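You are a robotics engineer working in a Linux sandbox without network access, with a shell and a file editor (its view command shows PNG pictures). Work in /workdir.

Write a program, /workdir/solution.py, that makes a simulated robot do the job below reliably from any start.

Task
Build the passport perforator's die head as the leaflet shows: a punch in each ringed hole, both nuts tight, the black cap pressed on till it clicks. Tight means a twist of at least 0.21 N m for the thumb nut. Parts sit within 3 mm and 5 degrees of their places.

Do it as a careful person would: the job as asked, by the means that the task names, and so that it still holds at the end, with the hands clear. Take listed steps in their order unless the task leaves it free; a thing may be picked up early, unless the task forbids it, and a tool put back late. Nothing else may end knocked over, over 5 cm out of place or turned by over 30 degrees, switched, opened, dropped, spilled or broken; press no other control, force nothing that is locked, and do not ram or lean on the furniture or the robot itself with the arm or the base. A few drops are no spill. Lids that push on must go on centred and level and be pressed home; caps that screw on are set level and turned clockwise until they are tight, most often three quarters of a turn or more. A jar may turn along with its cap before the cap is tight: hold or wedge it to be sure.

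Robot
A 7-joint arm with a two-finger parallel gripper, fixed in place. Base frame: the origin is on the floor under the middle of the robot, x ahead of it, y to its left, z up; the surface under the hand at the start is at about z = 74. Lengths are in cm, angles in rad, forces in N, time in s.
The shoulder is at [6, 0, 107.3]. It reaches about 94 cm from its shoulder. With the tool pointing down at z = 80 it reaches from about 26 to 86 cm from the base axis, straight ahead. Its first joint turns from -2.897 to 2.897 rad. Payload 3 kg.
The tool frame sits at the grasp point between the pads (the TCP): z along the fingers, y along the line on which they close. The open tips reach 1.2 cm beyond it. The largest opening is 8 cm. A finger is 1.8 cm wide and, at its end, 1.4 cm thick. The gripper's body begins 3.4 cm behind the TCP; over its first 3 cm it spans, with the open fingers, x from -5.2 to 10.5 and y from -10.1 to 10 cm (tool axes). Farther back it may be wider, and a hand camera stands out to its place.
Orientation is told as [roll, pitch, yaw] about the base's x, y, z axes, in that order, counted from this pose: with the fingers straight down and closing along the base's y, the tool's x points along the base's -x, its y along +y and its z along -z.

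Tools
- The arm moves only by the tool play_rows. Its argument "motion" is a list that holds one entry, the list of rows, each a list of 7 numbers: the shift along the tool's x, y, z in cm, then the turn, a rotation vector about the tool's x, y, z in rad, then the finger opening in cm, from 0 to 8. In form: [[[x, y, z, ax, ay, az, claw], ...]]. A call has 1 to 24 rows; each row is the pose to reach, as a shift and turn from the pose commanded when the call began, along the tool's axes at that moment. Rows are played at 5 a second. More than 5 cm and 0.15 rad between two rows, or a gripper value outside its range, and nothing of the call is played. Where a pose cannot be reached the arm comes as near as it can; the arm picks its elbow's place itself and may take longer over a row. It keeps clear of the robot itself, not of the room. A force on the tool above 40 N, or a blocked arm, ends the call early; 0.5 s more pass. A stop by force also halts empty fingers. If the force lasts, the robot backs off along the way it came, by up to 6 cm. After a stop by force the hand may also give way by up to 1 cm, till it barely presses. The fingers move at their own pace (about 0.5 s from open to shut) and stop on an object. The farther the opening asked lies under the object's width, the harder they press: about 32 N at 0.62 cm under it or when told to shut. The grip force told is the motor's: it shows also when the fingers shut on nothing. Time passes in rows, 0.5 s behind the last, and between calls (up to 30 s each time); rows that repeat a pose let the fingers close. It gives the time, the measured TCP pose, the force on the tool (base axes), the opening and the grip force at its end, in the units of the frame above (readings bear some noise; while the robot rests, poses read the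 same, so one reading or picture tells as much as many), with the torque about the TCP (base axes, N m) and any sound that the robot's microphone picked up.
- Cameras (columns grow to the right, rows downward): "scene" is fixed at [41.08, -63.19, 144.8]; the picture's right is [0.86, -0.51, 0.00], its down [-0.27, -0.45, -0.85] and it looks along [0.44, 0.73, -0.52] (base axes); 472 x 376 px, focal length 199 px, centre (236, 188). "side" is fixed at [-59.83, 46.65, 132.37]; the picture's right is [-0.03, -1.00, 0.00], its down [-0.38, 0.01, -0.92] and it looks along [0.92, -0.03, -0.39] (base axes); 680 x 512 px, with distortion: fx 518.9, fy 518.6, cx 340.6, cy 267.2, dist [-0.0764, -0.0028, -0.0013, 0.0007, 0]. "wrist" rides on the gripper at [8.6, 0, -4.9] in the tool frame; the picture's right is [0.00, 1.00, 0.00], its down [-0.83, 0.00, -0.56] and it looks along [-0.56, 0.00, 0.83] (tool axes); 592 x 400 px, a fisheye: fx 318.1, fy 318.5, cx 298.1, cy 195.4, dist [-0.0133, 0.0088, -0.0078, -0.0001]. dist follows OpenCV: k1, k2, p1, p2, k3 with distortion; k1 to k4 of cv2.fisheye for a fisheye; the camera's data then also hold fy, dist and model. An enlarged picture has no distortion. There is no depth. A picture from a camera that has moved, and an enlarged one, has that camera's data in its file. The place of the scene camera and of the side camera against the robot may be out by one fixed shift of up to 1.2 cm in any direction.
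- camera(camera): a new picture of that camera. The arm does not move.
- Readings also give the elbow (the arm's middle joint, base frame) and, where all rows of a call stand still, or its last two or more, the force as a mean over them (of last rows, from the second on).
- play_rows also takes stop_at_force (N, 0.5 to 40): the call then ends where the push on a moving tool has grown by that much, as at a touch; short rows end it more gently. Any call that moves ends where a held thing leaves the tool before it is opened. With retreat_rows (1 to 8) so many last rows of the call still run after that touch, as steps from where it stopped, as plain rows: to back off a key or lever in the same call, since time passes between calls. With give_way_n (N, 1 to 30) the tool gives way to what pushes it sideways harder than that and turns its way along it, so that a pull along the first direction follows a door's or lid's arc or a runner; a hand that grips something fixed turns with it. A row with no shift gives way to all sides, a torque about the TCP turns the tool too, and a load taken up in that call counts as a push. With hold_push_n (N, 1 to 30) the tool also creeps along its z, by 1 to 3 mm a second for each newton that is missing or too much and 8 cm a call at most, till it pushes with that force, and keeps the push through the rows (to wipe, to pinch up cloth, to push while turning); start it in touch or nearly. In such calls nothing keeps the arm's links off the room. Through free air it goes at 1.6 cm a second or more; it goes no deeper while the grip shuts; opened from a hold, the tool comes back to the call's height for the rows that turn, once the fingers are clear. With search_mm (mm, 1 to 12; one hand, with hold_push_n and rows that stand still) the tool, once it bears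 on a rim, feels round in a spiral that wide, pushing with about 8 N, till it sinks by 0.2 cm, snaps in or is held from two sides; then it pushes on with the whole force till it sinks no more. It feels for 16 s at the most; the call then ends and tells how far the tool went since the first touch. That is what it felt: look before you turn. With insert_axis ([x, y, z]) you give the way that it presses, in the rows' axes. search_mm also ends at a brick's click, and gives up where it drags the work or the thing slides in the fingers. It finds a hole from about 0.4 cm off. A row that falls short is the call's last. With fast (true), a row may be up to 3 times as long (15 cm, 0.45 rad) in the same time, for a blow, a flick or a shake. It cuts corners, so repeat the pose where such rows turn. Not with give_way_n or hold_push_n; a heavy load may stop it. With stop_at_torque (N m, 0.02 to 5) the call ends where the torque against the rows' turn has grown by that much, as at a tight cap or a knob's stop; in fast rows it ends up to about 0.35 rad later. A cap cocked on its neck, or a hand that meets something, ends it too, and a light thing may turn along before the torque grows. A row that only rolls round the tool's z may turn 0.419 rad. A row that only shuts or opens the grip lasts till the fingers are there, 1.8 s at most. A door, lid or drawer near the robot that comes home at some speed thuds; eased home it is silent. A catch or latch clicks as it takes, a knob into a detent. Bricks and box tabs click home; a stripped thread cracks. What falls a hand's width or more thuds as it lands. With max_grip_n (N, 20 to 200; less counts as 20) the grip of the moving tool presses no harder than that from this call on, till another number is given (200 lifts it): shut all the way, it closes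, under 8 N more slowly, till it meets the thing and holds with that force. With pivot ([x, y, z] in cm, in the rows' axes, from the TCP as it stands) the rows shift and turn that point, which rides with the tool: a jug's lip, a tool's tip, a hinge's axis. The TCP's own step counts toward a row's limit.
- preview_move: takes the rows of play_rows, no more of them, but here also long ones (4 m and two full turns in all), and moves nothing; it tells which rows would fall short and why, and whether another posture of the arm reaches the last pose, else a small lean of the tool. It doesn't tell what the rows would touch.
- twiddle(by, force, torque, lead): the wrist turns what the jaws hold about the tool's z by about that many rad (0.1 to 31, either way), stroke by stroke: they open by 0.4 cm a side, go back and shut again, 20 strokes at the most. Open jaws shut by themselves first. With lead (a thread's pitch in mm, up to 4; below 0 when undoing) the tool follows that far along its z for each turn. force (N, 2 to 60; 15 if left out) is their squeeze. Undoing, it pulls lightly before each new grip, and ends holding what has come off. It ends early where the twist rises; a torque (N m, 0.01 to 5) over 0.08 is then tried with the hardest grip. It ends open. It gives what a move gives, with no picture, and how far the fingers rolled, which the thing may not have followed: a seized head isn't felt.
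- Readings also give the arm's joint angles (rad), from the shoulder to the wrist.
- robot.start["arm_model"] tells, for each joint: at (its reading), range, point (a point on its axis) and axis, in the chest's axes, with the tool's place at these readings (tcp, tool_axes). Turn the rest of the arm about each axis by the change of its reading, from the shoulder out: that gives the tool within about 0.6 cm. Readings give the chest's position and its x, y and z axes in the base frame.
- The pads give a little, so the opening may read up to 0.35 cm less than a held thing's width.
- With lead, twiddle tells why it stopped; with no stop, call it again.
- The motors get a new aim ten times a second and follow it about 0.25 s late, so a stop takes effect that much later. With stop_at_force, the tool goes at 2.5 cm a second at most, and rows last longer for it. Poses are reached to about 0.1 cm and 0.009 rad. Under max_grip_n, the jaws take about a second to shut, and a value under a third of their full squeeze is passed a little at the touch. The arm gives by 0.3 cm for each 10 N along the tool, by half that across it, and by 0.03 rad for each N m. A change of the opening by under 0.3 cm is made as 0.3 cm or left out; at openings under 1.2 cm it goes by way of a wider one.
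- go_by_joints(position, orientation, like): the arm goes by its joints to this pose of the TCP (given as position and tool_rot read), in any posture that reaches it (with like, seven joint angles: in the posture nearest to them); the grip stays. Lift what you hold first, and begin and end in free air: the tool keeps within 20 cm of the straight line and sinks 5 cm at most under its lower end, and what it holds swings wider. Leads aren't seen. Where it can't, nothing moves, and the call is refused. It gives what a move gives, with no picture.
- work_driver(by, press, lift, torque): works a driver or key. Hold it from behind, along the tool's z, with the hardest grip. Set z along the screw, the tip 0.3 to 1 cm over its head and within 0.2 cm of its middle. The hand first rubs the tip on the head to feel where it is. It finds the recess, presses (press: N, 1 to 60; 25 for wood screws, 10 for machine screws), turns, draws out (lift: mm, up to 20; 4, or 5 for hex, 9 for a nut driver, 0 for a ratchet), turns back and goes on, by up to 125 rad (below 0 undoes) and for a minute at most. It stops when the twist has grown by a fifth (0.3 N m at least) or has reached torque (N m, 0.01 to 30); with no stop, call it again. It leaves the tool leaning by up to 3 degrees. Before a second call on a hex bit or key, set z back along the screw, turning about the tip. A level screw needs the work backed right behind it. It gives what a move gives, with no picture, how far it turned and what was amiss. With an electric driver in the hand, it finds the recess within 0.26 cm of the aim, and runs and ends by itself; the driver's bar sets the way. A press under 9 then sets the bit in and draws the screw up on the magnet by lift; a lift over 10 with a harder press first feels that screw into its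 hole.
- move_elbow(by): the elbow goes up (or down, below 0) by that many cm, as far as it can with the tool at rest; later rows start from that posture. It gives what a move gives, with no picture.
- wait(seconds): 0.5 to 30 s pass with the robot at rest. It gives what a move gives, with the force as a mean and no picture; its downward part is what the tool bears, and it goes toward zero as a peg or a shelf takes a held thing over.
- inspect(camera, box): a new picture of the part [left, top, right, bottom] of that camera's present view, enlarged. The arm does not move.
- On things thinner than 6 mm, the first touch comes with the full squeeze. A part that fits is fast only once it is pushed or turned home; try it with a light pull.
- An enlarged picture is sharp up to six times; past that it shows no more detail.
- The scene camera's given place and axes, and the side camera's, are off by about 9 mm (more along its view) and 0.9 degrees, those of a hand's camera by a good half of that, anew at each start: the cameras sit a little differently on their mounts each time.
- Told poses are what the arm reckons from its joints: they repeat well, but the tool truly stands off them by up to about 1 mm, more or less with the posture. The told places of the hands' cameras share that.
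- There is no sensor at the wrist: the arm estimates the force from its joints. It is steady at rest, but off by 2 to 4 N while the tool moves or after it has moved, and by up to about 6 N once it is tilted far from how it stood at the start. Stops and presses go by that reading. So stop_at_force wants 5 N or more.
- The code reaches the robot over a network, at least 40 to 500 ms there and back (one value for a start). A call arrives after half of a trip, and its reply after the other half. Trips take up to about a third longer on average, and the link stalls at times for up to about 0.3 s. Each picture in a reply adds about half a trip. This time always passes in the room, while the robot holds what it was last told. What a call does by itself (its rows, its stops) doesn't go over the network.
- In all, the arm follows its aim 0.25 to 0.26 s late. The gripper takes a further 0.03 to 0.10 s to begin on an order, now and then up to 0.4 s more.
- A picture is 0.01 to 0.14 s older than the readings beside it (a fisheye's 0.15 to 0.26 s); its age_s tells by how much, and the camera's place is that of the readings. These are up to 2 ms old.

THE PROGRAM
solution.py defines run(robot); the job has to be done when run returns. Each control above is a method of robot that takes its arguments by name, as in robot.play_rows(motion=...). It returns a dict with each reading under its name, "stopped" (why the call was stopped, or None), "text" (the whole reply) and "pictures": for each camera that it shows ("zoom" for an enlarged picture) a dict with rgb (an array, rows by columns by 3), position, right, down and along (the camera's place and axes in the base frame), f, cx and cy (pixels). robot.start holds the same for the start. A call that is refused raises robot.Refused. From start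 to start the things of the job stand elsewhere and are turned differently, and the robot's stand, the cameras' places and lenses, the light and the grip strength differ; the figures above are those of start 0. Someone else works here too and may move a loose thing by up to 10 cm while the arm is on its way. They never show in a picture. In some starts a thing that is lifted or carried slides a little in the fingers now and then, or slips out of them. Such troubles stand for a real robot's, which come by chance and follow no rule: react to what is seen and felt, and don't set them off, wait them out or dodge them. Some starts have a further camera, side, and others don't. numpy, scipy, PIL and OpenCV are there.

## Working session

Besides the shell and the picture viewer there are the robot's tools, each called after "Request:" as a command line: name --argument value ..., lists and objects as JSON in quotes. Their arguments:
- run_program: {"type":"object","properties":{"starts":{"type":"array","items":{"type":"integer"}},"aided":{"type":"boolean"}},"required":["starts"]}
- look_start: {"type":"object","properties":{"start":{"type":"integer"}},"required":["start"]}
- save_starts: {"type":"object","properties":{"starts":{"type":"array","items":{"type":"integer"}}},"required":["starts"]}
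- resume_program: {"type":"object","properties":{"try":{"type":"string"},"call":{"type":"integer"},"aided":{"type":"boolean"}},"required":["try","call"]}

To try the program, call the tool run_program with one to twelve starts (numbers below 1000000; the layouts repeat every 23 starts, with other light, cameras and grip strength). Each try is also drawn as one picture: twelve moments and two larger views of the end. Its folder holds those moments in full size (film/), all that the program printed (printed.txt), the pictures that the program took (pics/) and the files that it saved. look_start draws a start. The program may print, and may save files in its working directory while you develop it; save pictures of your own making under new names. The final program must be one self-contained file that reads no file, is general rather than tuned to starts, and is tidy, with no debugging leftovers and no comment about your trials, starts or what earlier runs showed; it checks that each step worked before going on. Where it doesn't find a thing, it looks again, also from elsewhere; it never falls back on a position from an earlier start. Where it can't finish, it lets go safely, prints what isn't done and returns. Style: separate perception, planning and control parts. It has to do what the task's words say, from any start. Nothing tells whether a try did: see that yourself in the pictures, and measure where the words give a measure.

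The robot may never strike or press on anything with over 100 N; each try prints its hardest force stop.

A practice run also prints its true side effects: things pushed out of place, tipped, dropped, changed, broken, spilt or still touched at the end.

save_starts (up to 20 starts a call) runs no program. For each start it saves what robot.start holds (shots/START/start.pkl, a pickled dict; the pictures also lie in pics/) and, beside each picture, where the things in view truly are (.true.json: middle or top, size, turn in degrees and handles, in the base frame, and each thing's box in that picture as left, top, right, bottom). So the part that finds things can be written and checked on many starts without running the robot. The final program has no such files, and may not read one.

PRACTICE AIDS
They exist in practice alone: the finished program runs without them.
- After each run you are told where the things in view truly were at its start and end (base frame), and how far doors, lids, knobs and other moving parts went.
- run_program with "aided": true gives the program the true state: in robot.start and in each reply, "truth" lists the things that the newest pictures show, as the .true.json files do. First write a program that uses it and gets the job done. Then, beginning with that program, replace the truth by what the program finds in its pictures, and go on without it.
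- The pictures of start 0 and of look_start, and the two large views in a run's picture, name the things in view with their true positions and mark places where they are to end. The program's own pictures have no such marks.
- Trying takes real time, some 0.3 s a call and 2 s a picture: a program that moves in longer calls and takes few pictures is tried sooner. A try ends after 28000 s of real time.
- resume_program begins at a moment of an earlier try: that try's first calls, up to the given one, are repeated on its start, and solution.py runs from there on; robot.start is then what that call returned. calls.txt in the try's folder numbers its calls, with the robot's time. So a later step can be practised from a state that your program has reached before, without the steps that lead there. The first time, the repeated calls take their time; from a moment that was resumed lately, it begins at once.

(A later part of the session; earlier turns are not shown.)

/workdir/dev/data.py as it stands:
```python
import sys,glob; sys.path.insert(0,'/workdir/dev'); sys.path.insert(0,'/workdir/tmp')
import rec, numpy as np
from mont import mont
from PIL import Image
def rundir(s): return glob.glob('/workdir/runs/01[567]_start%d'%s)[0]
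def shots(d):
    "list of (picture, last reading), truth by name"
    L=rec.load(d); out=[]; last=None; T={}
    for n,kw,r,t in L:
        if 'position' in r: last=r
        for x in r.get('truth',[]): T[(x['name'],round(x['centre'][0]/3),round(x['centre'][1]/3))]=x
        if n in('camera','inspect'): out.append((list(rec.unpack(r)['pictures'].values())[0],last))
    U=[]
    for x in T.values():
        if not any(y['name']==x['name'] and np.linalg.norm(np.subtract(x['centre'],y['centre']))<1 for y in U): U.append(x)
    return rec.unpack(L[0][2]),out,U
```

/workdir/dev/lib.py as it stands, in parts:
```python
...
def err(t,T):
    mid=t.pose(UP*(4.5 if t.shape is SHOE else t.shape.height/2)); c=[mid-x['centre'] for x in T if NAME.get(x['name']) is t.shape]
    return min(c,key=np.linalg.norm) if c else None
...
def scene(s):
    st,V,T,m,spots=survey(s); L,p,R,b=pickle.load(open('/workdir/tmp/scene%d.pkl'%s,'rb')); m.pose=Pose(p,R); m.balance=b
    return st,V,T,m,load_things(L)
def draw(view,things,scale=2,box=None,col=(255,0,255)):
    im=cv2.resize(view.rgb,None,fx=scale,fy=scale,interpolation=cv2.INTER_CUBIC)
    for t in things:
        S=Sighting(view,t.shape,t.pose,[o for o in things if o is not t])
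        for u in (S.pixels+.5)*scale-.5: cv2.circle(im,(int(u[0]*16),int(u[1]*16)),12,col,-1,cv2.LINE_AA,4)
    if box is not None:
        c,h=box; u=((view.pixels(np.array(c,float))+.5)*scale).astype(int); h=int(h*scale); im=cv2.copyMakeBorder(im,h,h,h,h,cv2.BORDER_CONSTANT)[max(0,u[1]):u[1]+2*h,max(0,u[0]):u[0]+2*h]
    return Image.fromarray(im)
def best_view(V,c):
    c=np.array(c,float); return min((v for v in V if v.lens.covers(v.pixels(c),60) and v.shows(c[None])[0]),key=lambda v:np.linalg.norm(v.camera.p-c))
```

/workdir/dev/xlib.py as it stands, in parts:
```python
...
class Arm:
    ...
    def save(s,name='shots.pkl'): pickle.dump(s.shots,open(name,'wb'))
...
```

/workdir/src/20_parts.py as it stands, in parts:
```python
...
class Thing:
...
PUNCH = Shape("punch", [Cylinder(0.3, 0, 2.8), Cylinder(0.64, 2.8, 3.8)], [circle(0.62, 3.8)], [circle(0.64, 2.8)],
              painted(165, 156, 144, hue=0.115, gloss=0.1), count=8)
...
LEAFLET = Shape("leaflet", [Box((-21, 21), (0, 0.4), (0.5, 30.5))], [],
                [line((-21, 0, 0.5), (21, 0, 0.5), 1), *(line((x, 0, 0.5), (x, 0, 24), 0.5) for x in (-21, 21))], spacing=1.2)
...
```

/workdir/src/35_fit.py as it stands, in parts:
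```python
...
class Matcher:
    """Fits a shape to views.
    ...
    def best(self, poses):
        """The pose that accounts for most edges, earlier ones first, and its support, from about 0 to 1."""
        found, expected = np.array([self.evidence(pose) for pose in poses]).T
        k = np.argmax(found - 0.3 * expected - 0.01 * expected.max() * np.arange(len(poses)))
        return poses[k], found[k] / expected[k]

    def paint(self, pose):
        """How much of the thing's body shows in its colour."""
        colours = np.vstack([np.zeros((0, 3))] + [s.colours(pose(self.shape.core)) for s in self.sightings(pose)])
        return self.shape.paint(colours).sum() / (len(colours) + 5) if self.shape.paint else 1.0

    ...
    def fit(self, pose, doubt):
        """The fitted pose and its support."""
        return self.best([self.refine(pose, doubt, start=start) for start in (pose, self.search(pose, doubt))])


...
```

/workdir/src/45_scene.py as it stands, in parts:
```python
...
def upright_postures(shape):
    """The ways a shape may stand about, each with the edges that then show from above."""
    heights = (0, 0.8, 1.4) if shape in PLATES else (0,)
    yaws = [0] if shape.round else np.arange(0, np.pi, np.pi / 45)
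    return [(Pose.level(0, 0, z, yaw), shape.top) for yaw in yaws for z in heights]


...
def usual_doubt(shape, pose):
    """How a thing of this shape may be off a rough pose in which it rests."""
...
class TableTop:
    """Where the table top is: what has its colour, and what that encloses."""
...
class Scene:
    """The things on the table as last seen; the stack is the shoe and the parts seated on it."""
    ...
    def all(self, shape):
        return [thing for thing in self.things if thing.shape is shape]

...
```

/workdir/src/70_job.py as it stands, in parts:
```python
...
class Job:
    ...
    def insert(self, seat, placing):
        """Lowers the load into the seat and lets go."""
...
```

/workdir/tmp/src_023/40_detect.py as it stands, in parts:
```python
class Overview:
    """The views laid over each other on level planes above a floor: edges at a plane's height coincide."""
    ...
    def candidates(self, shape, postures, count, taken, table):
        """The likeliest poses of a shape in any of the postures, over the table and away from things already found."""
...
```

```bash
cd /workdir && cat dev/wrap.py; cat tmp/t10.py; cat tmp/p1.py
```

```text
# ---------------- dev wrapper (not part of the final program) ----------------
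import sys as _sys, time as _time, traceback as _tb, pickle as _pk, json as _js, os as _os
_sys.path.insert(0,'/workdir/dev')
import rec as _rec
np.set_printoptions(precision=2,suppress=True,linewidth=250)
cv2.setNumThreads(1)
_C=_js.load(open('/workdir/dev/cfg.json')); _rng=np.random.default_rng(abs(hash(_os.getcwd()))%2**31)
_T=open('trace.txt','w'); _S={'r':None,'t':0,'depth':0,'fits':open('fits.pkl','wb'),'states':open('states.pkl','wb'),'drop':None,'prints':0,'drops':0}
_N={'stack':'die shoe','punch':'die punch','spring':'urethane spring','cap':'strike cap','plate rest':'die plate rest'}
_SH={s.name:s for s in (SHOE,BLOCK,REST,LEAFLET,*PLATES,SPRING,NUT,CAP,PUNCH)}
def _f(x):
    if isinstance(x,Pose): return '%s/%s'%(x.p,np.array(hand_angles(x.R)) if x.R[2,2]<-.3 else turn_vector(x.R))
    if isinstance(x,Thing): return '%s@%s'%(x.shape.name,x.pose.p)+('T%.2f'%x.pose.tilt if x.pose.tilt>.05 else '')
    if isinstance(x,Seat): return '%s%s'%(x.shape.name,np.array(x.place))
    if isinstance(x,Placing): return 'drop %.2f %s'%(x.drop,_f(x.goal))
    if isinstance(x,Grasp): return 'w%.1f %s'%(x.width,_f(x.tool))
    if isinstance(x,float): return '%.2f'%x
    if isinstance(x,list): return '%dv'%len(x) if x and isinstance(x[0],View) else ''
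    if callable(x): return '.'
    return str(x)[:60]
def _log(*a): print('%4d %6.1f'%(_S['r'].n,_S['r'].time),' '*_S['depth'],*a,file=_T,flush=True)
def _wrap(cls,name,pre=True,post=None):
    f=getattr(cls,name)
    def g(self,*a,**k):
        if pre: _log('>',name,*map(_f,a))
        _S['depth']+=1
        try: r=f(self,*a,**k)
        except Mishap as e:
            if not getattr(e,'seen',0): e.seen=1; _log('MISHAP',*e.args)
            raise
        finally: _S['depth']-=1
        if post: post(self,r,*a,**k)
        return r
    setattr(cls,name,g)
def _truth(shape,pose):
    mid=pose(UP*(4.5 if shape.height>8 else shape.height/2))
    c=[mid-x['centre'] for x in (_S['r'].truth or []) if x['name']==_N.get(shape.name,shape.name)]
    return min(c,key=np.linalg.norm) if c else ''
_fit=Matcher.fit
def _fit2(self,pose,doubt):
    p,r=_fit(self,pose,doubt); f=_sys._getframe(1); caller=f.f_code.co_name
    if caller=='<listcomp>': caller=f.f_back.f_code.co_name
    if caller in('locate','still_there','track_stack','track_load'):
        _log({'still_there':'chk','track_load':'load'}.get(caller,'fit'),self.shape.name,'%.2f'%r,'d',p.p-pose.p,turn_vector(p.R@pose.R.T),'err',_truth(self.shape,p))
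        _pk.dump(dict(n=_S['r'].n,caller=caller,shape=self.shape.name,views=[v.n for v in self.views],prior=(pose.p,pose.R),pose=(p.p,p.R),doubt=doubt,axes=self.axes,rating=r,others=[(t.shape.name,t.pose.p,t.pose.R) for t in self.others],mount=(self.views[0].mount.pose.p,self.views[0].mount.pose.R,self.views[0].mount.balance)),_S['fits']); _S['fits'].flush()
    return p,r
Matcher.fit=_fit2
_vi=View.__init__
def _vi2(self,*a): _vi(self,*a); self.n=_S['r'].n
View.__init__=_vi2
def _tt(t): return (t.shape.name,t.pose.p,t.pose.R)
def _dump(kind,**k):
    j=_S['job']; sc=j.scene; m=j.eye.mount; L=j.arm.load
    _pk.dump(dict(k,kind=kind,n=_S['r'].n,things=[_tt(t) for t in sc.things],seated=[sc.things.index(t) for t in sc.seated],table=sc.table and dict(vars(sc.table)),mount=(m.pose.p,m.pose.R,m.balance),
        load=L and (_tt(L.thing),L.grip.p,L.grip.R,L.width),claw=j.arm.claw,aim=(j.arm.aim.p,j.arm.aim.R),middle=j.hand.middle_bearing,step=_S.get('step',0)),_S['states']); _S['states'].flush()
_rv=Scene.revise
def _rv2(self,views,centre,radius):
    _dump('revise',views=[v.n for v in views],centre=centre,radius=radius); old=list(self.things); _rv(self,views,centre,radius)
    _log('revised: gone',*[_f(t) for t in old if t not in self.things],'| new',*['%s err %s'%(_f(t),_truth(t.shape,t.pose)) for t in self.things if t not in old],'| missing',[s.name for s in self.missing()])
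    for s in self.parts_missing(): _log('   truth',[(x['centre'],x['tilt']) for x in (_S['r'].truth or []) if x['name']==_N.get(s.name,s.name) and not any(np.linalg.norm(t.middle-x['centre'])<.6 for t in self.all(s))])
Scene.revise=_rv2
def _scene(self,r,*a,**k): _log('scene',len(self.things),'missing',[s.name for s in self.missing()],*[_f(t) for t in self.things])
def _arm_drop(s,r,thing,*a):
    if r and _rng.random()<_C.get('drop',{}).get(thing.shape.name,0) and _S['drops']<_C.get('most',99) and _S.get('last')!=_S['step']: _S['drop']=_rng.uniform(*_C.get('range',(0,1.2)))
_play=Arm.play
def _play2(self,path,claw=None,**k):
    if _S['drop'] is not None and self.load and _sys._getframe(1).f_code.co_name=='go':
        u,_S['drop']=_S['drop'],None; _S['drops']+=1; _S['last']=_S['step']; n=min(len(path)-1,int(u*len(path))); a=max(0,n-12)
        if a: _play(self,path[:a])
        P=(path+[path[-1]]*4)[a:n+3]; steps=[self.aim.inverse()@p for p in P]
        self.read(self.robot.play_rows(motion=[[np.r_[s.p,turn_vector(s.R),0 if i<n-a else self.load.width+1.2].tolist() for i,s in enumerate(steps)]])); self.aim=self.pose
        _log('DROP',self.load.thing.shape.name,'u %.2f'%u,_f(path[n])); self.read(self.robot.play_rows(motion=[[[0]*7]])); raise Mishap('dropped on purpose')
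    return _play(self,path,claw,**k)
Arm.play=_play2
for _n in('fill','run_down','tighten','press_cap','confirm','insert','strokes'): _wrap(Job,_n)
_wrap(Job,'sight',post=lambda s,r,*a:_log('=',_f(r),'grip',_f(s.arm.load.grip)))
_wrap(Job,'gauge',pre=False,post=lambda s,r,*a:_log('gauge %.2f'%r))
_wrap(Job,'fetch',pre=False); _wrap(Handler,'pick',post=_arm_drop)
for _n in('take','set_aside','recover','look_round','release','search_table'): _wrap(Handler,_n)
_wrap(Handler,'go',pre=False,post=lambda s,r,*a:_log('went',_f(s.arm.pose),'e',s.arm.pose.p-a[0].p,'q',np.array(s.arm.joints)[[2,3,4,6]]))
_wrap(Scene,'survey',pre=False,post=_scene); _wrap(Scene,'find_stack')
_wrap(Arm,'feel',pre=False,post=lambda s,r,*a:_log('feel e',s.pose.p-a[0].p,(s.stopped or '')[:50]))
_wrap(Arm,'line_up',pre=False,post=lambda s,r,*a:_log('lined',s.pose.p-a[0].p,turn_vector(s.pose.R@a[0].R.T)*10))
_wrap(Arm,'swing',pre=False,post=lambda s,r,*a:_log('swung') if _S['r'].n>45 else 0)
_wrap(Scene,'move_stack',pre=False,post=lambda s,r,*a:_log('stack',a[0].shape.name,a[1].p,'%.3f'%a[1].yaw,'err',_truth(a[0].shape,a[1])))
_wrap(Arm,'wiggle'); _wrap(Arm,'set_fingers',pre=False,post=lambda s,r,*a:_log('fingers',a[0],s.gap))
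_wrap(Arm,'twiddle',pre=False,post=lambda s,r,*a,**k:_log('twiddle',s.stopped))
_rc=Handler.recover
def _rc2(self,place): _dump('recover',place=place); _S['drop']=None; return _rc(self,place)
Handler.recover=_rc2
_ps=Job.persist
def _ps2(self,step):
    if _S.get('step',0)>=_C.get('stop',99): raise Mishap('dev stop')
    _dump('step'); _ps(self,step); _S['step']=_S.get('step',0)+1
Job.persist=_ps2
def _restore(j,st):
    sc=j.scene; T=lambda n,p,R:Thing(_SH[n],Pose(p,R)); sc.things=[T(*t) for t in st['things']]; sc.seated=[sc.things[i] for i in st['seated']]
    sc.table=TableTop.__new__(TableTop); vars(sc.table).update(st['table']); m=j.eye.mount; m.pose=Pose(*st['mount'][:2]); m.balance=st['mount'][2]
    j.arm.claw=st['claw']; j.arm.aim=Pose(*st['aim']); j.hand.middle_bearing=st['middle']; _S['step']=st['step']; rest=j.steps()[st['step']:]; j.steps=lambda:rest
    if st['load']: t,p,R,w=st['load']; j.arm.load=Load(T(*t),Pose(p,R),w); sc.held=[j.arm.load.thing]
    if st['kind']=='recover': j.hand.recover(st['place'])
def run(robot):
    _S['r']=r=_rec.Rec(robot); t=_time.time(); c=_time.process_time()
    try:
        st=None
        if _C.get('resume'):
            d='/workdir/runs/'+_C['resume']; st=[s for s in _rec.load(d,'states.pkl') if s['n']==_C['call'] and s['kind']!='revise'][0]
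            r.start={**_pk.load(open(d+'/log.pkl','rb'))[2],**{k:v for k,v in r.start.items() if k!='arm_model'}}
        _S['job']=j=Job(r)
        if st: _restore(j,st)
        j.run()
    except Exception: print(_tb.format_exc()[-900:])
    print('calls %d sim %.0f real %.0f cpu %.0f drops %d'%(r.n,r.time,_time.time()-t,_time.process_time()-c,_S['drops']),'MB',__import__('resource').getrusage(0).ru_maxrss//1024)
"survey of saved views; writes tmp/scene{s}.pkl"
import sys; sys.path.insert(0,'/workdir/dev')
from lib import *
cv2.setNumThreads(1)
for s in map(int,sys.argv[1:]):
    st,V,T,m,spots=survey(s); W=V[:24]; t0=time.time(); S=Scene(); S.survey(W,(-25,-65),(115,110)); K=S.things
    ins=min(S.table.inset(np.array(x['centre'])) for x in T if x['name'] in NAME)
    print('==',s,len(K),'%.0fs'%(time.time()-t0),'inset %.1f'%ins,'missing',[x.name for x in S.missing()],*['%s(%s t%.2f)'%(t.shape.name,'?' if e is None else '%.1f'%np.linalg.norm(e),t.pose.tilt) for t in K if t.shape not in(LEAFLET,) and ((e:=err(t,T)) is not None and np.linalg.norm(e)>.3 or t.shape.round and t.pose.tilt>.01)],flush=True)
    pickle.dump((dump_things(K),m.pose.p,m.pose.R,m.balance),open('tmp/scene%d.pkl'%s,'wb'))
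"nominal plan of all steps on the saved scenes"
import sys; sys.path.insert(0,'/workdir/dev')
from lib import *
class Tab:
    def __init__(s,K): s.h=ConvexHull(np.vstack([t.cloud()[:,:2] for t in K])).equations
    def inset(s,p): return -(p[:,:2]@s.h[:,:2].T+s.h[:,2]).max()
only=[a for a in sys.argv[1:] if not a.isdigit()]
for s in [int(a) for a in sys.argv[1:] if a.isdigit()]:
    st,V,T,m,K=scene(s); k=Kinematics(st); fixed=[]; here=k.from_polar(60,k.bearing(K[0].pose.p),104,-3,.4); out=[]; t0=time.time()
    for seat in [x for g in ASSEMBLY for x in g]:
        base=next(t for t in K if t.shape is seat.base); parts=sorted([t for t in K if t.shape is seat.shape and t not in fixed],key=lambda p:-k.polar(p.pose)[0])
        if seat.shape is CAP:
            for t in fixed:
                if t.shape is NUT: t.pose=t.pose.raised(-.75)
        th=parts[0]
        if not only or seat.shape.name[:3] in only:
            t1=time.time()
            for th in parts:
                P=Planner(k,[t for t in K if t is not th],here)
                g,c=P.grasp(th,lambda L:P.placing(L,alike(seat.pose(base),seat.shape,12),seat.entry,seat.drop)[1])
                if g: break
            if g is None: out.append('%s:NOGRASP'%seat.shape.name)
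            else:
                raw=g.tool.inverse()@th.pose; L=Load(th,raw,g.width); r1=P.route(g.tool.raised(6),g.width+1); P.start=g.tool.raised(6)
                pl,c2=P.placing(L,alike(seat.pose(base),seat.shape),seat.entry,seat.drop); here=(pl.goal@L.grip.inverse()).raised(seat.entry+1.6); r2=P.route(here,g.width,L)
                if only or c>4 or not r1 or not r2 or raw.angle(L.grip)>.05 or th.pose.tilt>.05 or time.time()-t1>8: out.append('%s c%.1f tilt%.2f sq%.2f p%.2f d%.2f %.0fs%s%s'%(seat.shape.name,c,th.pose.tilt,raw.angle(squeezed(raw,th.shape)),hand_angles(here.R)[1],pl.drop,time.time()-t1,'' if r1 else ' NOROUTE1','' if r2 else ' NOROUTE2'))
        th.pose=seat.pose(base); fixed.append(th)
    print(s,'%.0fs'%(time.time()-t0),*out,sep=' | ',flush=True)
```

```bash
cd /workdir && export OMP_NUM_THREADS=1 OPENBLAS_NUM_THREADS=1 && (python tmp/t10.py 0 1 2 3 4 5 6 7 8 9 10 11 > tmp/o1 2>&1 &  python tmp/t10.py 12 13 14 15 16 17 18 19 20 21 22 > tmp/o2 2>&1; wait); cat tmp/o1 tmp/o2
```

```text
Still running in the background as job /tmp/bash_jobs.1000/92d62efbd918 (pid 7445).
```

```bash
cd /workdir; cat /tmp/bash_jobs.1000/92d62efbd918/rc 2>/dev/null; cat tmp/o1 tmp/o2; pgrep -af t10.py
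```

```text
0
== 0 20 63s inset 5.9 missing [] punch(16.2 t1.45)
== 1 20 63s inset 5.4 missing [] punch(16.6 t1.45)
== 2 20 63s inset 8.6 missing []
== 3 19 63s inset 11.9 missing ['punch'] plate rest(1.2 t0.00) punch(13.6 t1.45) punch(16.5 t1.60)
== 4 20 69s inset 5.7 missing [] punch(22.4 t1.45)
== 5 20 66s inset 6.0 missing []
== 6 20 61s inset 6.9 missing [] punch(24.2 t1.45)
== 7 19 63s inset 8.0 missing ['punch']
== 8 20 60s inset 9.3 missing [] punch(29.1 t1.45)
== 9 20 62s inset 6.2 missing []
== 10 20 62s inset 9.1 missing [] punch(0.3 t0.00)
== 11 19 59s inset 8.6 missing ['punch']
== 12 20 58s inset 3.4 missing [] punch(15.3 t1.45)
== 13 20 61s inset 7.0 missing []
== 14 20 57s inset 9.0 missing [] backing plate(0.4 t0.03) punch(12.5 t1.45)
== 15 20 67s inset 6.6 missing [] punch(29.5 t1.45)
== 16 20 66s inset 5.9 missing []
== 17 20 67s inset 9.8 missing [] punch(18.5 t1.45)
== 18 19 65s inset 7.8 missing ['punch']
== 19 20 69s inset 4.0 missing []
== 20 20 64s inset 5.2 missing [] punch(21.7 t1.45)
== 21 20 64s inset 4.8 missing [] punch(26.7 t1.45)
== 22 20 58s inset 9.9 missing [] thumb nut(0.4 t0.00)
```

```bash
cd /workdir && cat dev/lib.py; diff tmp/src_023/45_scene.py src/45_scene.py | head -150; grep -n "def paint" -A12 tmp/src_023/35_fit.py; grep -n "PUNCH = " -A2 tmp/src_023/20_parts.py;  grep -n "def painted" -A8 tmp/src_023/20_parts.py
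```

```text
"dev: the program's modules plus helpers"
import sys,glob,time,pickle; sys.path.insert(0,'/workdir/dev')
from data import *
for _f in sorted(glob.glob('/workdir/src/[1-9]*.py')): exec(compile(open(_f).read(),_f,'exec'))
np.set_printoptions(precision=3,suppress=True,linewidth=200)
def toolpose(r): return Pose(r['position'],Rotation.from_euler('xyz',r['tool_rot']).as_matrix()@FINGERS_DOWN)
def survey(s,cal=True):
    st,S,T=shots(rundir(s)); m=Mount(toolpose(st),st['pictures']['wrist']); V=[View(p,toolpose(r),r['finger_gap'],m) for p,r in S]; spots=None
    if cal:
        f='/workdir/tmp/cal%d.pkl'%s
        try: p,R,spots=pickle.load(open(f,'rb')); m.pose=Pose(p,R)
        except FileNotFoundError: spots=calibrate(m,V[:24]); pickle.dump((m.pose.p,m.pose.R,spots),open(f,'wb'))
    return st,V,T,m,spots
NAME={'die shoe':SHOE,'die plate':DIE_PLATE,'punch holder':HOLDER,'backing plate':BACKING_PLATE,'die punch':PUNCH,'urethane spring':SPRING,'thumb nut':NUT,'strike cap':CAP,'punch block':BLOCK,'die plate rest':REST}
def err(t,T):
    mid=t.pose(UP*(4.5 if t.shape is SHOE else t.shape.height/2)); c=[mid-x['centre'] for x in T if NAME.get(x['name']) is t.shape]
    return min(c,key=np.linalg.norm) if c else None
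def dump_things(L): return [(t.shape.name,t.pose.p,t.pose.R) for t in L]
def load_things(L):
    S={s.name:s for s in list(NAME.values())+[LEAFLET]}; return [Thing(S[n],Pose(p,R)) for n,p,R in L]
def scene(s):
    st,V,T,m,spots=survey(s); L,p,R,b=pickle.load(open('/workdir/tmp/scene%d.pkl'%s,'rb')); m.pose=Pose(p,R); m.balance=b
    return st,V,T,m,load_things(L)
def draw(view,things,scale=2,box=None,col=(255,0,255)):
    im=cv2.resize(view.rgb,None,fx=scale,fy=scale,interpolation=cv2.INTER_CUBIC)
    for t in things:
        S=Sighting(view,t.shape,t.pose,[o for o in things if o is not t])
        for u in (S.pixels+.5)*scale-.5: cv2.circle(im,(int(u[0]*16),int(u[1]*16)),12,col,-1,cv2.LINE_AA,4)
    if box is not None:
        c,h=box; u=((view.pixels(np.array(c,float))+.5)*scale).astype(int); h=int(h*scale); im=cv2.copyMakeBorder(im,h,h,h,h,cv2.BORDER_CONSTANT)[max(0,u[1]):u[1]+2*h,max(0,u[0]):u[0]+2*h]
    return Image.fromarray(im)
def best_view(V,c):
    c=np.array(c,float); return min((v for v in V if v.lens.covers(v.pixels(c),60) and v.shows(c[None])[0]),key=lambda v:np.linalg.norm(v.camera.p-c))
21a22
> TUMBLED = np.array([0.9, 0.9, 0.9, 0.1, 0.1, 0.1])
27c28
<     axes = turn(yaw * UP) @ turn((0, tilt, 0))
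---
>     axes = turn(yaw * UP) @ turn((tilt, 0, 0))
32,40c33,63
< def postures(shape, fallen):
<     """The ways a shape may stand about or have fallen, each with the edges that then show from above."""
<     if not shape.round:
<         heights = (0, 0.8, 1.4) if shape in PLATES else (0,)
<         return [(Pose.level(0, 0, z, yaw), shape.top) for yaw in np.arange(0, np.pi, np.pi / 45) for z in heights]
<     if not fallen:
<         return [(Pose(), shape.top)]
<     poses = [resting(shape, tilt, yaw) for tilt in RESTING_TILTS[shape] for yaw in np.arange(24 if tilt < 2 else 1) * np.pi / 12]
<     return [(pose, [shape.outline(pose.inverse()(100 * UP))]) for pose in poses]
---
> def upright_postures(shape):
>     """The ways a shape may stand about, each with the edges that then show from above."""
>     heights = (0, 0.8, 1.4) if shape in PLATES else (0,)
>     yaws = [0] if shape.round else np.arange(0, np.pi, np.pi / 45)
>     return [(Pose.level(0, 0, z, yaw), shape.top) for yaw in yaws for z in heights]
> 
> 
> def fallen_postures(shape):
>     """The ways a shape may lie, in groups of like ones, each with the edges that then show from above."""
>     groups = [[resting(shape, tilt, yaw) for yaw in yaws] for tilt in RESTING_TILTS.get(shape, [])
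>               for yaws in (np.arange(24).reshape(8, 3) * np.pi / 12 if tilt < 2 else [[0]])]
>     return [[(pose, [shape.outline(pose.inverse()(100 * UP))]) for pose in group] for group in groups]
> 
> 
> def tumbled(shape, views, low, high):
>     """Rough poses of a plate that may lie anyhow: rolled round the line along which its colour shows from all sides."""
>     spots = np.random.default_rng(0).uniform((*low, TABLE), (*high, TABLE + POST_TOP + 1), (1000, 500, 3))
>     maps = [np.dstack([shape.paint(view.rgb * view.mount.balance), np.ones(view.rgb.shape[:2])]).astype(np.float32)
>             * view.uncovered()[..., None] for view in views]
>     found, seen = sum(sample(image, view.pixels(spots)) for image, view in zip(maps, views)).transpose(2, 0, 1)
>     suit = found / (seen + 1)
>     body = spots[suit > max(0.3, 0.7 * suit.max())]
>     if len(body) < 10:
>         return []
>     body = body[np.linalg.norm(body - np.median(body, axis=0), axis=1) < 12]
>     along = np.linalg.eigh(np.cov(body.T))[1][:, -1]
>     middle = body.mean(0) + along * np.percentile((body - body.mean(0)) @ along, (3, 97)).mean()
>     across = unit(np.cross(UP, along))
>     frame = Pose(middle, np.c_[along, across, np.cross(along, across)])
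>     return [frame @ Pose(R=turn((roll, 0, 0))) @ Pose((0, -np.sign(roll) * aside, -0.3))
>             for roll in np.linspace(-1.65, 1.65, 12) for aside in (0, 2.5)]
53,54c76,77
< def best_fit(matcher, rough, fallen):
<     """The pose near a rough one that the views bear out best, and its rating; a fallen part may lie propped up."""
---
> def fallen_fit(matcher, rough):
>     """The pose near a rough one that the views bear out best, and its support; the part may lie propped up."""
56,58c79,80
<     if fallen and support > 0.12:
<         wider = PROPPED if matcher.shape.round else 1.8 * usual_doubt(matcher.shape, rough)
<         propped, gain = matcher.fit(pose, wider)
---
>     if support > 0.12:
>         propped, gain = matcher.fit(pose, PROPPED if matcher.shape.round else 1.8 * usual_doubt(matcher.shape, rough))
60c82
<     return pose, support * (0.3 + 0.7 * matcher.paint(pose))
---
>     return pose, support
65,67c87,89
<     points = other.pose.inverse()(thing.cloud())
<     inside = np.any([solid.distance(points) < 0.15 for solid in other.shape.solids], axis=0)
<     return inside.mean() > 0.2 or np.linalg.norm(thing.middle - other.middle) < 0.9
---
>     points = other.pose.inverse()(thing.pose(thing.shape.core))
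>     inside = np.any([solid.distance(points) == 0 for solid in other.shape.solids], axis=0)
>     return inside.mean() > 0.25 or np.linalg.norm(thing.middle - other.middle) < 0.9
79a102,103
>         spread = np.vstack([hull.points[hull.vertices], hull.points[::47]])
>         self.cloud = np.c_[spread, np.full(len(spread), TABLE)]
129c153
<         self.search(views, [Overview(views, low, high)], (SHOE, BLOCK, SPRING, CAP))
---
>         self.find(views, Overview(views, low, high), (SHOE, BLOCK, SPRING, CAP))
133,136c157,165
<         overview = Overview(views, low, high, self.all(LEAFLET))
<         self.search(views, [overview], self.missing())
<         if self.parts_missing():
<             self.search(views, [overview, *self.perches(views)], self.parts_missing(), fallen=True)
---
>         self.find(views, Overview(views, low, high, self.all(LEAFLET)), self.missing())
>         self.find_fallen(views, low, high)
> 
>     def accept(self, shape, rated):
>         """Adds things of a shape that is missing, in the best of the rated poses."""
>         for pose, rating in sorted(rated, key=lambda pair: -pair[1]):
>             thing = Thing(shape, pose)
>             if rating > LEAST_RATING and self.lacking(shape) and not any(overlap(thing, other) for other in self.things):
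>                 self.things = self.things + [thing]
138,139c167,168
<     def search(self, views, overviews, shapes, fallen=False):
<         """Adds the missing things of these shapes, as far as the views bear them out."""
---
>     def find(self, views, overview, shapes):
>         """Adds the missing things of these shapes that stand upright on the table."""
141,144d169
<             count = self.lacking(shape)
<             loose = fallen and shape in PLATES + SMALL_PARTS
<             roughs = [pose for overview in overviews[:None if loose else 1] for lying in {False, loose and shape.round}
<                       for pose in overview.candidates(shape, postures(shape, lying), count + 4, self.things, self.table)]
146,149c171,187
<             for pose, rating in sorted((best_fit(matcher, pose, loose) for pose in roughs), key=lambda fit: -fit[1]):
<                 thing = Thing(shape, pose)
<                 if rating > LEAST_RATING and self.lacking(shape) and not any(overlap(thing, other) for other in self.things):
<                     self.things = self.things + [thing]
---
>             roughs = overview.candidates(shape, upright_postures(shape), self.lacking(shape) + 4, self.things, self.table)
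>             fits = [matcher.fit(rough, usual_doubt(shape, rough)) for rough in roughs]
>             self.accept(shape, [(pose, support * (0.3 + 0.7 * matcher.paint(pose))) for pose, support in fits])
> 
>     def find_fallen(self, views, low, high):
>         """Adds the missing parts, however they lie, from what the known things leave unaccounted for."""
>         for shape in self.parts_missing() if self.all(SHOE) else ():
>             rests = [view.without(self.things, self.table) for view in views]
>             matcher, novel = Matcher(shape, views, self.things), Matcher(shape, rests, self.things)
>             roughs = [pose for overview in [Overview(rests, low, high), *(self.perches(rests) if shape.round else ())]
>                       for postures in [upright_postures(shape), *fallen_postures(shape)]
>                       for pose in overview.candidates(shape, postures, self.lacking(shape) + 2, self.things, self.table)]
>             roughs = sorted(((novel.paint(pose), pose) for pose in roughs + self.niches(shape)), key=lambda pair: -pair[0])
>             fits = [fallen_fit(matcher, pose) for paint, pose in roughs[:6 + 6 * self.lacking(shape)] if paint > 0.1]
>             if shape in PLATES and all(support < 0.55 for _, support in fits):
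>                 fits += [matcher.fit(rough, TUMBLED) for rough in tumbled(shape, rests, low, high)]
>             self.accept(shape, [(pose, support * 1.5 * ramp(novel.paint(pose), 0.15, 0.6)) for pose, support in fits])
157a196,199
>     def niches(self, shape):
>         """The poses of a part that has fallen onto a post or into a hole of the stack."""
>         return [seat.pose(base) for seat in NICHES for base in self.stack() if seat.shape is shape and base.shape is seat.base]
> 
167,168c209,211
<         if self.missing():
<             self.search(views, [Overview(views, low, high, self.all(LEAFLET)), *self.perches(views)], self.missing(), fallen=True)
---
>         if moved := [shape for shape in self.missing() if shape in (BLOCK, REST)]:
>             self.find(views, Overview(views, low, high, self.all(LEAFLET)), moved)
>         self.find_fallen(views, low, high)
177c220
<                   for pose in overview.candidates(top.shape, postures(top.shape, False), 4, others, self.table)]
---
>                   for pose in overview.candidates(top.shape, upright_postures(top.shape), 4, others, self.table)]
115:    def paint(self, pose):
116-        """How well the colour of the thing's upper face suits it."""
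117-        if self.shape.paint is None:
118-            return 1.0
119-        points = joined(self.shape.top[:4 if not self.shape.round else 1])[0]
120-        points = pose(points * [0.85, 0.85, 1])
121-        colours = [sample(s.view.rgb, s.view.pixels(points)[None])[0] for s in self.sightings(pose)]
122-        return float(np.mean(self.shape.paint(np.vstack(colours) * self.views[0].mount.balance))) if colours else 0.0
123-
124-    def search(self, pose, doubt, tries=400):
125-        """The best pose within a few doubts: rounds of ever closer random nudges."""
126-        random = np.random.default_rng(0)
127-        doubt = np.array(doubt, float)
198:PUNCH = Shape("punch", [Cylinder(0.3, 0, 2.8), Cylinder(0.64, 2.8, 3.8)], [circle(0.62, 3.8)], [circle(0.64, 2.8)], count=8)
199-NUT = Shape("thumb nut", [Cylinder(0.8, 0, 0.5), Cylinder(1.39, 0.5, 1.5)], [circle(1.39, 1.5), circle(0.425, 1.5)],
200-            [circle(1.39, 0.5), circle(0.8, 0), circle(0.425, 0)], painted(150, 108, 36, gloss=0.45), count=2)
162:def painted(*colour, gloss=0.0):
163-    """Tells how well colours match this one, in light or in shade; a glossy one varies more in brightness."""
164-    def match(rgb):
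165-        ratios = np.log((rgb + 8.0) / (np.array(colour) + 8.0))
166-        return ramp(np.ptp(ratios, axis=-1), 0.6, 0.3) * ramp(abs(ratios.mean(-1)) - gloss, 0.8, 0.45)
167-    return match
168-
169-
170-TABLE_COLOUR = (200, 175, 135)
```

```bash
cd /workdir && cat > tmp/t11.py <<'E'
"punch candidates in the survey"
import sys; sys.path.insert(0,'/workdir/dev')
from lib import *
cv2.setNumThreads(1)
for s in map(int,sys.argv[1:]):
    st,V,T,m,K=scene(s); W=V[:24]; S=Scene(); S.things=[t for t in K if t.shape is not PUNCH]
    S.table=TableTop(Overview(W,(-25,-65),(115,110))); ov=Overview(W,S.table.low,S.table.high,S.all(LEAFLET))
    M=Matcher(PUNCH,W,S.things); print('==',s,'n truth',sum(x['name']=='die punch' for x in T))
    for use in (True,False):
        p=PUNCH.paint
        if not use: PUNCH.paint=None
        R=ov.candidates(PUNCH,upright_postures(PUNCH),14,S.things,S.table); PUNCH.paint=p; out=[]
        for r in R:
            pose,sup=M.fit(r,usual_doubt(PUNCH,r)); e=np.linalg.norm(err(Thing(PUNCH,pose),T))
            out.append('%s%.2f/%.2f'%('*' if e<.6 else '',sup,M.paint(pose)))
        print(use,*out)
    for t in K:
        if t.shape is PUNCH and t.pose.tilt>.1:
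            print('false',t.pose.p,M.best([t.pose])[1],M.paint(t.pose),'near',[(o.shape.name,round(np.linalg.norm((o.middle-t.middle)[:2]),1)) for o in S.things if np.linalg.norm((o.middle-t.middle)[:2])<o.shape.radius+3])
            draw(best_view(W,t.middle),[t],4,(t.middle,45)).save('tmp/f%d.png'%s)
E
export OMP_NUM_THREADS=1 OPENBLAS_NUM_THREADS=1; (python tmp/t11.py 0 1 3 4 6 7 8 > tmp/o1 2>&1 & python tmp/t11.py 11 12 14 15 17 18 20 21 > tmp/o2 2>&1; wait); cat tmp/o1 tmp/o2; cat tmp/mont.py
```

```text
== 0 n truth 8
True *0.50/0.52 *0.51/0.51 0.15/0.79 0.04/0.66 0.07/0.85 *0.55/0.37 *0.45/0.53 0.03/0.38 *0.48/0.57 0.09/0.87 0.07/0.55 0.01/0.67 0.01/0.72 0.16/0.93
False *0.50/0.52 *0.53/0.52 *0.48/0.57 *0.55/0.37 *0.49/0.54 *0.45/0.53 *0.51/0.50 *0.47/0.57 0.14/0.74 -0.02/0.27 0.04/0.66 0.07/0.85 0.05/0.48 -0.05/0.71
false [84.884 48.397 74.3  ] 0.3591960973575477 0.9707828957251832 near [('leaflet', np.float64(22.5))]
== 1 n truth 8
True *0.57/0.48 0.04/0.77 -0.09/0.57 -0.07/0.39 0.08/0.52 *0.50/0.49 0.01/0.61 *0.55/0.44 0.10/0.62 -0.03/0.88 -0.11/0.75 -0.01/0.91 *0.51/0.34 -0.13/0.73
False *0.51/0.34 *0.50/0.49 *0.50/0.52 *0.55/0.44 *0.53/0.50 *0.57/0.48 *0.52/0.55 *0.46/0.53 0.04/0.78 -0.09/0.57 -0.07/0.39 -0.01/0.51 -0.01/0.09 0.04/0.19
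false [66.08  63.884 74.3  ] 0.32392179427060314 0.9685484068845306 near [('leaflet', np.float64(22.7))]
== 3 n truth 8
True 0.05/0.59 *0.45/0.48 0.03/0.63 -0.06/0.59 0.04/0.88 0.15/0.47 *0.59/0.44 *0.56/0.47 0.04/0.96 -0.13/0.36 0.04/0.84 *0.59/0.33 0.03/0.88 *0.56/0.43
False *0.59/0.44 *0.56/0.43 *0.45/0.48 *0.59/0.33 *0.56/0.45 *0.53/0.45 *0.53/0.46 *0.56/0.47 0.13/0.43 0.08/0.00 0.02/0.81 0.05/0.59 0.02/0.05 -0.01/0.34
false [84.405 55.209 74.3  ] 0.3146086573202268 0.9800807972003122 near [('leaflet', np.float64(22.6))]
false [84.184 55.724 74.472] 0.31348454216859895 0.9677068535922689 near [('leaflet', np.float64(21.5))]
== 4 n truth 8
True 0.04/0.69 0.04/0.81 0.09/0.75 0.02/0.72 *0.46/0.46 0.03/0.71 0.02/0.73 *0.56/0.42 *0.56/0.50 0.11/0.76 0.08/0.86 0.05/0.81 0.03/0.70 0.01/0.86
False *0.51/0.52 *0.56/0.42 *0.54/0.47 *0.53/0.47 *0.46/0.46 *0.56/0.50 *0.53/0.52 *0.55/0.41 0.10/0.48 0.05/0.00 0.04/0.69 0.11/0.76 0.07/0.40 0.04/0.81
false [84.659 55.365 74.3  ] 0.3320874581534218 0.9821470142652686 near [('leaflet', np.float64(22.2))]
== 6 n truth 8
True *0.56/0.49 *0.52/0.51 *0.56/0.50 0.04/0.63 0.05/0.59 0.00/0.77 0.00/0.69 0.00/0.84 *0.55/0.52 0.07/0.85 0.06/0.81 0.03/0.80 0.01/0.65 *0.57/0.52
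False *0.56/0.49 *0.55/0.52 *0.52/0.51 *0.55/0.49 *0.57/0.46 *0.56/0.50 *0.57/0.52 *0.55/0.50 0.06/0.01 0.07/0.39 -0.02/0.82 0.10/0.00 -0.06/0.67 -0.02/0.31
false [82.702 57.125 74.3  ] 0.3487406932450588 0.9696788792639263 near [('leaflet', np.float64(22.4))]
Traceback (most recent call last):
  File "/workdir/tmp/t11.py", line 20, in <module>
    draw(best_view(W,t.middle),[t],4,(t.middle,45)).save('tmp/f%d.png'%s)
         ~~~~~~~~~^^^^^^^^^^^^
  File "/workdir/dev/lib.py", line 33, in best_view
    c=np.array(c,float); return min((v for v in V if v.lens.covers(v.pixels(c),60) and v.shows(c[None])[0]),key=lambda v:np.linalg.norm(v.camera.p-c))
                                ~~~^^^^^^^^^^^^^^^^^^^^^^^^^^^^^^^^^^^^^^^^^^^^^^^^^^^^^^^^^^^^^^^^^^^^^^^^^^^^^^^^^^^^^^^^^^^^^^^^^^^^^^^^^^^^^^^^^^^
ValueError: min() iterable argument is empty
== 11 n truth 8
True *0.41/0.43 *0.51/0.50 0.06/0.70 *0.51/0.44 0.02/0.87 0.04/0.85 0.04/0.49 -0.01/0.86 0.01/0.88 *0.50/0.54 0.02/0.83 0.01/0.89 -0.04/0.89 0.03/0.49
False *0.60/0.55 *0.50/0.54 *0.41/0.43 *0.51/0.54 *0.51/0.44 *0.55/0.54 *0.55/0.52 *0.51/0.50 0.08/0.00 -0.03/0.33 -0.05/0.65 -0.01/0.37 -0.02/0.20 -0.04/0.37
== 12 n truth 8
True 0.11/0.80 -0.02/0.61 -0.06/0.61 -0.03/0.82 -0.04/0.87 -0.03/0.61 -0.05/0.73 -0.04/0.80 -0.01/0.74 -0.02/0.78 *0.58/0.45 -0.06/0.69 -0.01/0.79 -0.00/0.65
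False *0.54/0.50 *0.53/0.54 *0.58/0.42 *0.52/0.52 *0.58/0.44 *0.53/0.52 *0.53/0.53 *0.53/0.47 -0.05/0.05 -0.01/0.26 -0.08/0.32 0.02/0.01 -0.02/0.49 0.00/0.40
false [67.252 50.783 74.3  ] 0.32837388708464904 0.9609993144565259 near [('leaflet', np.float64(22.7))]
== 14 n truth 8
True *0.54/0.41 *0.50/0.44 0.10/0.44 0.02/0.76 -0.10/0.46 0.03/0.55 0.03/0.59 -0.01/0.64 0.07/0.60 0.04/0.94 0.04/0.96 0.01/0.90 0.01/0.74 0.02/0.72
False *0.56/0.41 *0.52/0.51 *0.54/0.41 *0.45/0.54 *0.43/0.55 *0.50/0.44 *0.54/0.35 *0.49/0.47 0.10/0.42 -0.00/0.27 -0.04/0.42 0.04/0.04 0.05/0.15 -0.02/0.78
false [ 98.952 -15.664  74.3  ] 0.3338657070142194 0.9806843454836733 near [('leaflet', np.float64(22.3))]
== 15 n truth 8
True 0.07/0.96 0.04/0.85 0.05/0.85 0.04/0.85 0.00/0.87 0.06/0.96 *0.46/0.57 0.04/0.83 0.03/0.74 *0.54/0.47 -0.01/0.62 0.06/0.85 0.03/0.85 0.05/0.85
False *0.49/0.54 *0.46/0.57 *0.49/0.59 *0.52/0.54 *0.51/0.51 *0.54/0.47 *0.42/0.61 *0.36/0.54 0.07/0.96 -0.01/0.23 -0.00/0.51 0.04/0.85 -0.00/0.34 0.05/0.85
false [64.177 64.75  74.3  ] 0.34312691900074954 0.8699475475735983 near [('leaflet', np.float64(22.7))]
== 17 n truth 8
True 0.02/0.62 *0.48/0.48 0.08/0.70 *0.37/0.60 0.14/0.79 -0.05/0.63 0.00/0.84 -0.03/0.79 0.08/0.77 *0.45/0.54 *0.58/0.46 0.10/0.68 0.09/0.74 0.10/0.77
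False *0.48/0.53 *0.58/0.46 *0.49/0.54 *0.48/0.48 *0.45/0.54 *0.46/0.56 *0.49/0.52 *0.37/0.60 -0.01/0.55 -0.02/0.23 0.07/0.35 -0.09/0.51 0.08/0.70 -0.00/0.45
false [59.469 63.041 74.3  ] 0.3229796430639456 0.9507233075452308 near [('leaflet', np.float64(22.8))]
== 18 n truth 8
True 0.05/0.68 0.03/0.86 0.03/0.60 0.04/0.64 0.05/0.82 0.01/0.78 0.07/0.65 *0.43/0.51 0.04/0.81 0.03/0.56 0.03/0.81 0.00/0.81 0.05/0.81 0.10/0.61
False *0.49/0.51 *0.51/0.50 *0.43/0.51 *0.51/0.51 *0.53/0.38 *0.46/0.51 *0.53/0.41 *0.50/0.44 -0.01/0.59 0.05/0.24 0.05/0.68 0.03/0.86 -0.00/0.01 0.03/0.60
== 20 n truth 8
True *0.49/0.52 0.12/0.67 -0.06/0.60 -0.00/0.39 0.08/0.77 0.03/0.74 *0.55/0.50 -0.04/0.80 0.02/0.87 0.02/0.86 *0.55/0.43 *0.46/0.58 0.16/0.93 0.02/0.72
False *0.49/0.52 *0.55/0.50 *0.55/0.43 *0.47/0.55 *0.51/0.55 *0.46/0.58 *0.49/0.55 *0.49/0.52 0.12/0.67 0.05/0.19 0.04/0.25 0.12/0.97 -0.01/0.26 -0.06/0.60
false [83.817 48.412 74.3  ] 0.31405073412466883 0.9825563193208332 near [('leaflet', np.float64(22.2))]
== 21 n truth 8
True 0.13/0.80 -0.01/0.42 0.16/0.79 -0.02/0.45 0.00/0.37 0.02/0.95 *0.55/0.46 0.12/0.70 0.11/0.62 0.11/0.75 0.03/0.66 0.10/0.66 0.02/0.71 -0.00/0.92
False *0.55/0.46 *0.55/0.49 *0.52/0.54 *0.46/0.53 *0.52/0.53 *0.50/0.52 *0.48/0.53 *0.53/0.41 0.13/0.80 0.15/0.82 0.04/0.46 -0.01/0.42 0.01/0.39 0.11/0.62
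false [80.843 48.903 74.3  ] 0.3298676743872614 0.9459286353737765 near [('leaflet', np.float64(22.5))]
import sys
from PIL import Image, ImageDraw
def mont(files,out,cols,scale=1.0,labels=None):
    ims=[Image.open(f).convert('RGB') if isinstance(f,str) else f for f in files]
    ims=[i.resize((int(i.width*scale),int(i.height*scale)),Image.LANCZOS) for i in ims]
    w=max(i.width for i in ims);h=max(i.height for i in ims)
    rows=(len(ims)+cols-1)//cols
    M=Image.new('RGB',(w*cols,h*rows))
    for k,i in enumerate(ims):
        M.paste(i,((k%cols)*w,(k//cols)*h))
        ImageDraw.Draw(M).text(((k%cols)*w+3,(k//cols)*h+3),str(labels[k] if labels else k),fill=(255,255,0))
    M.save(out)
if __name__=='__main__':
    mont(sys.argv[4:],sys.argv[1],int(sys.argv[2]),float(sys.argv[3]),[f.split('/')[-1] for f in sys.argv[4:]])
```

```bash
cd /workdir && python tmp/mont.py tmp/a.png 4 0.8 tmp/f0.png tmp/f1.png tmp/f3.png tmp/f4.png tmp/f12.png tmp/f14.png tmp/f15.png tmp/f17.png
```

```text
(no output)
```

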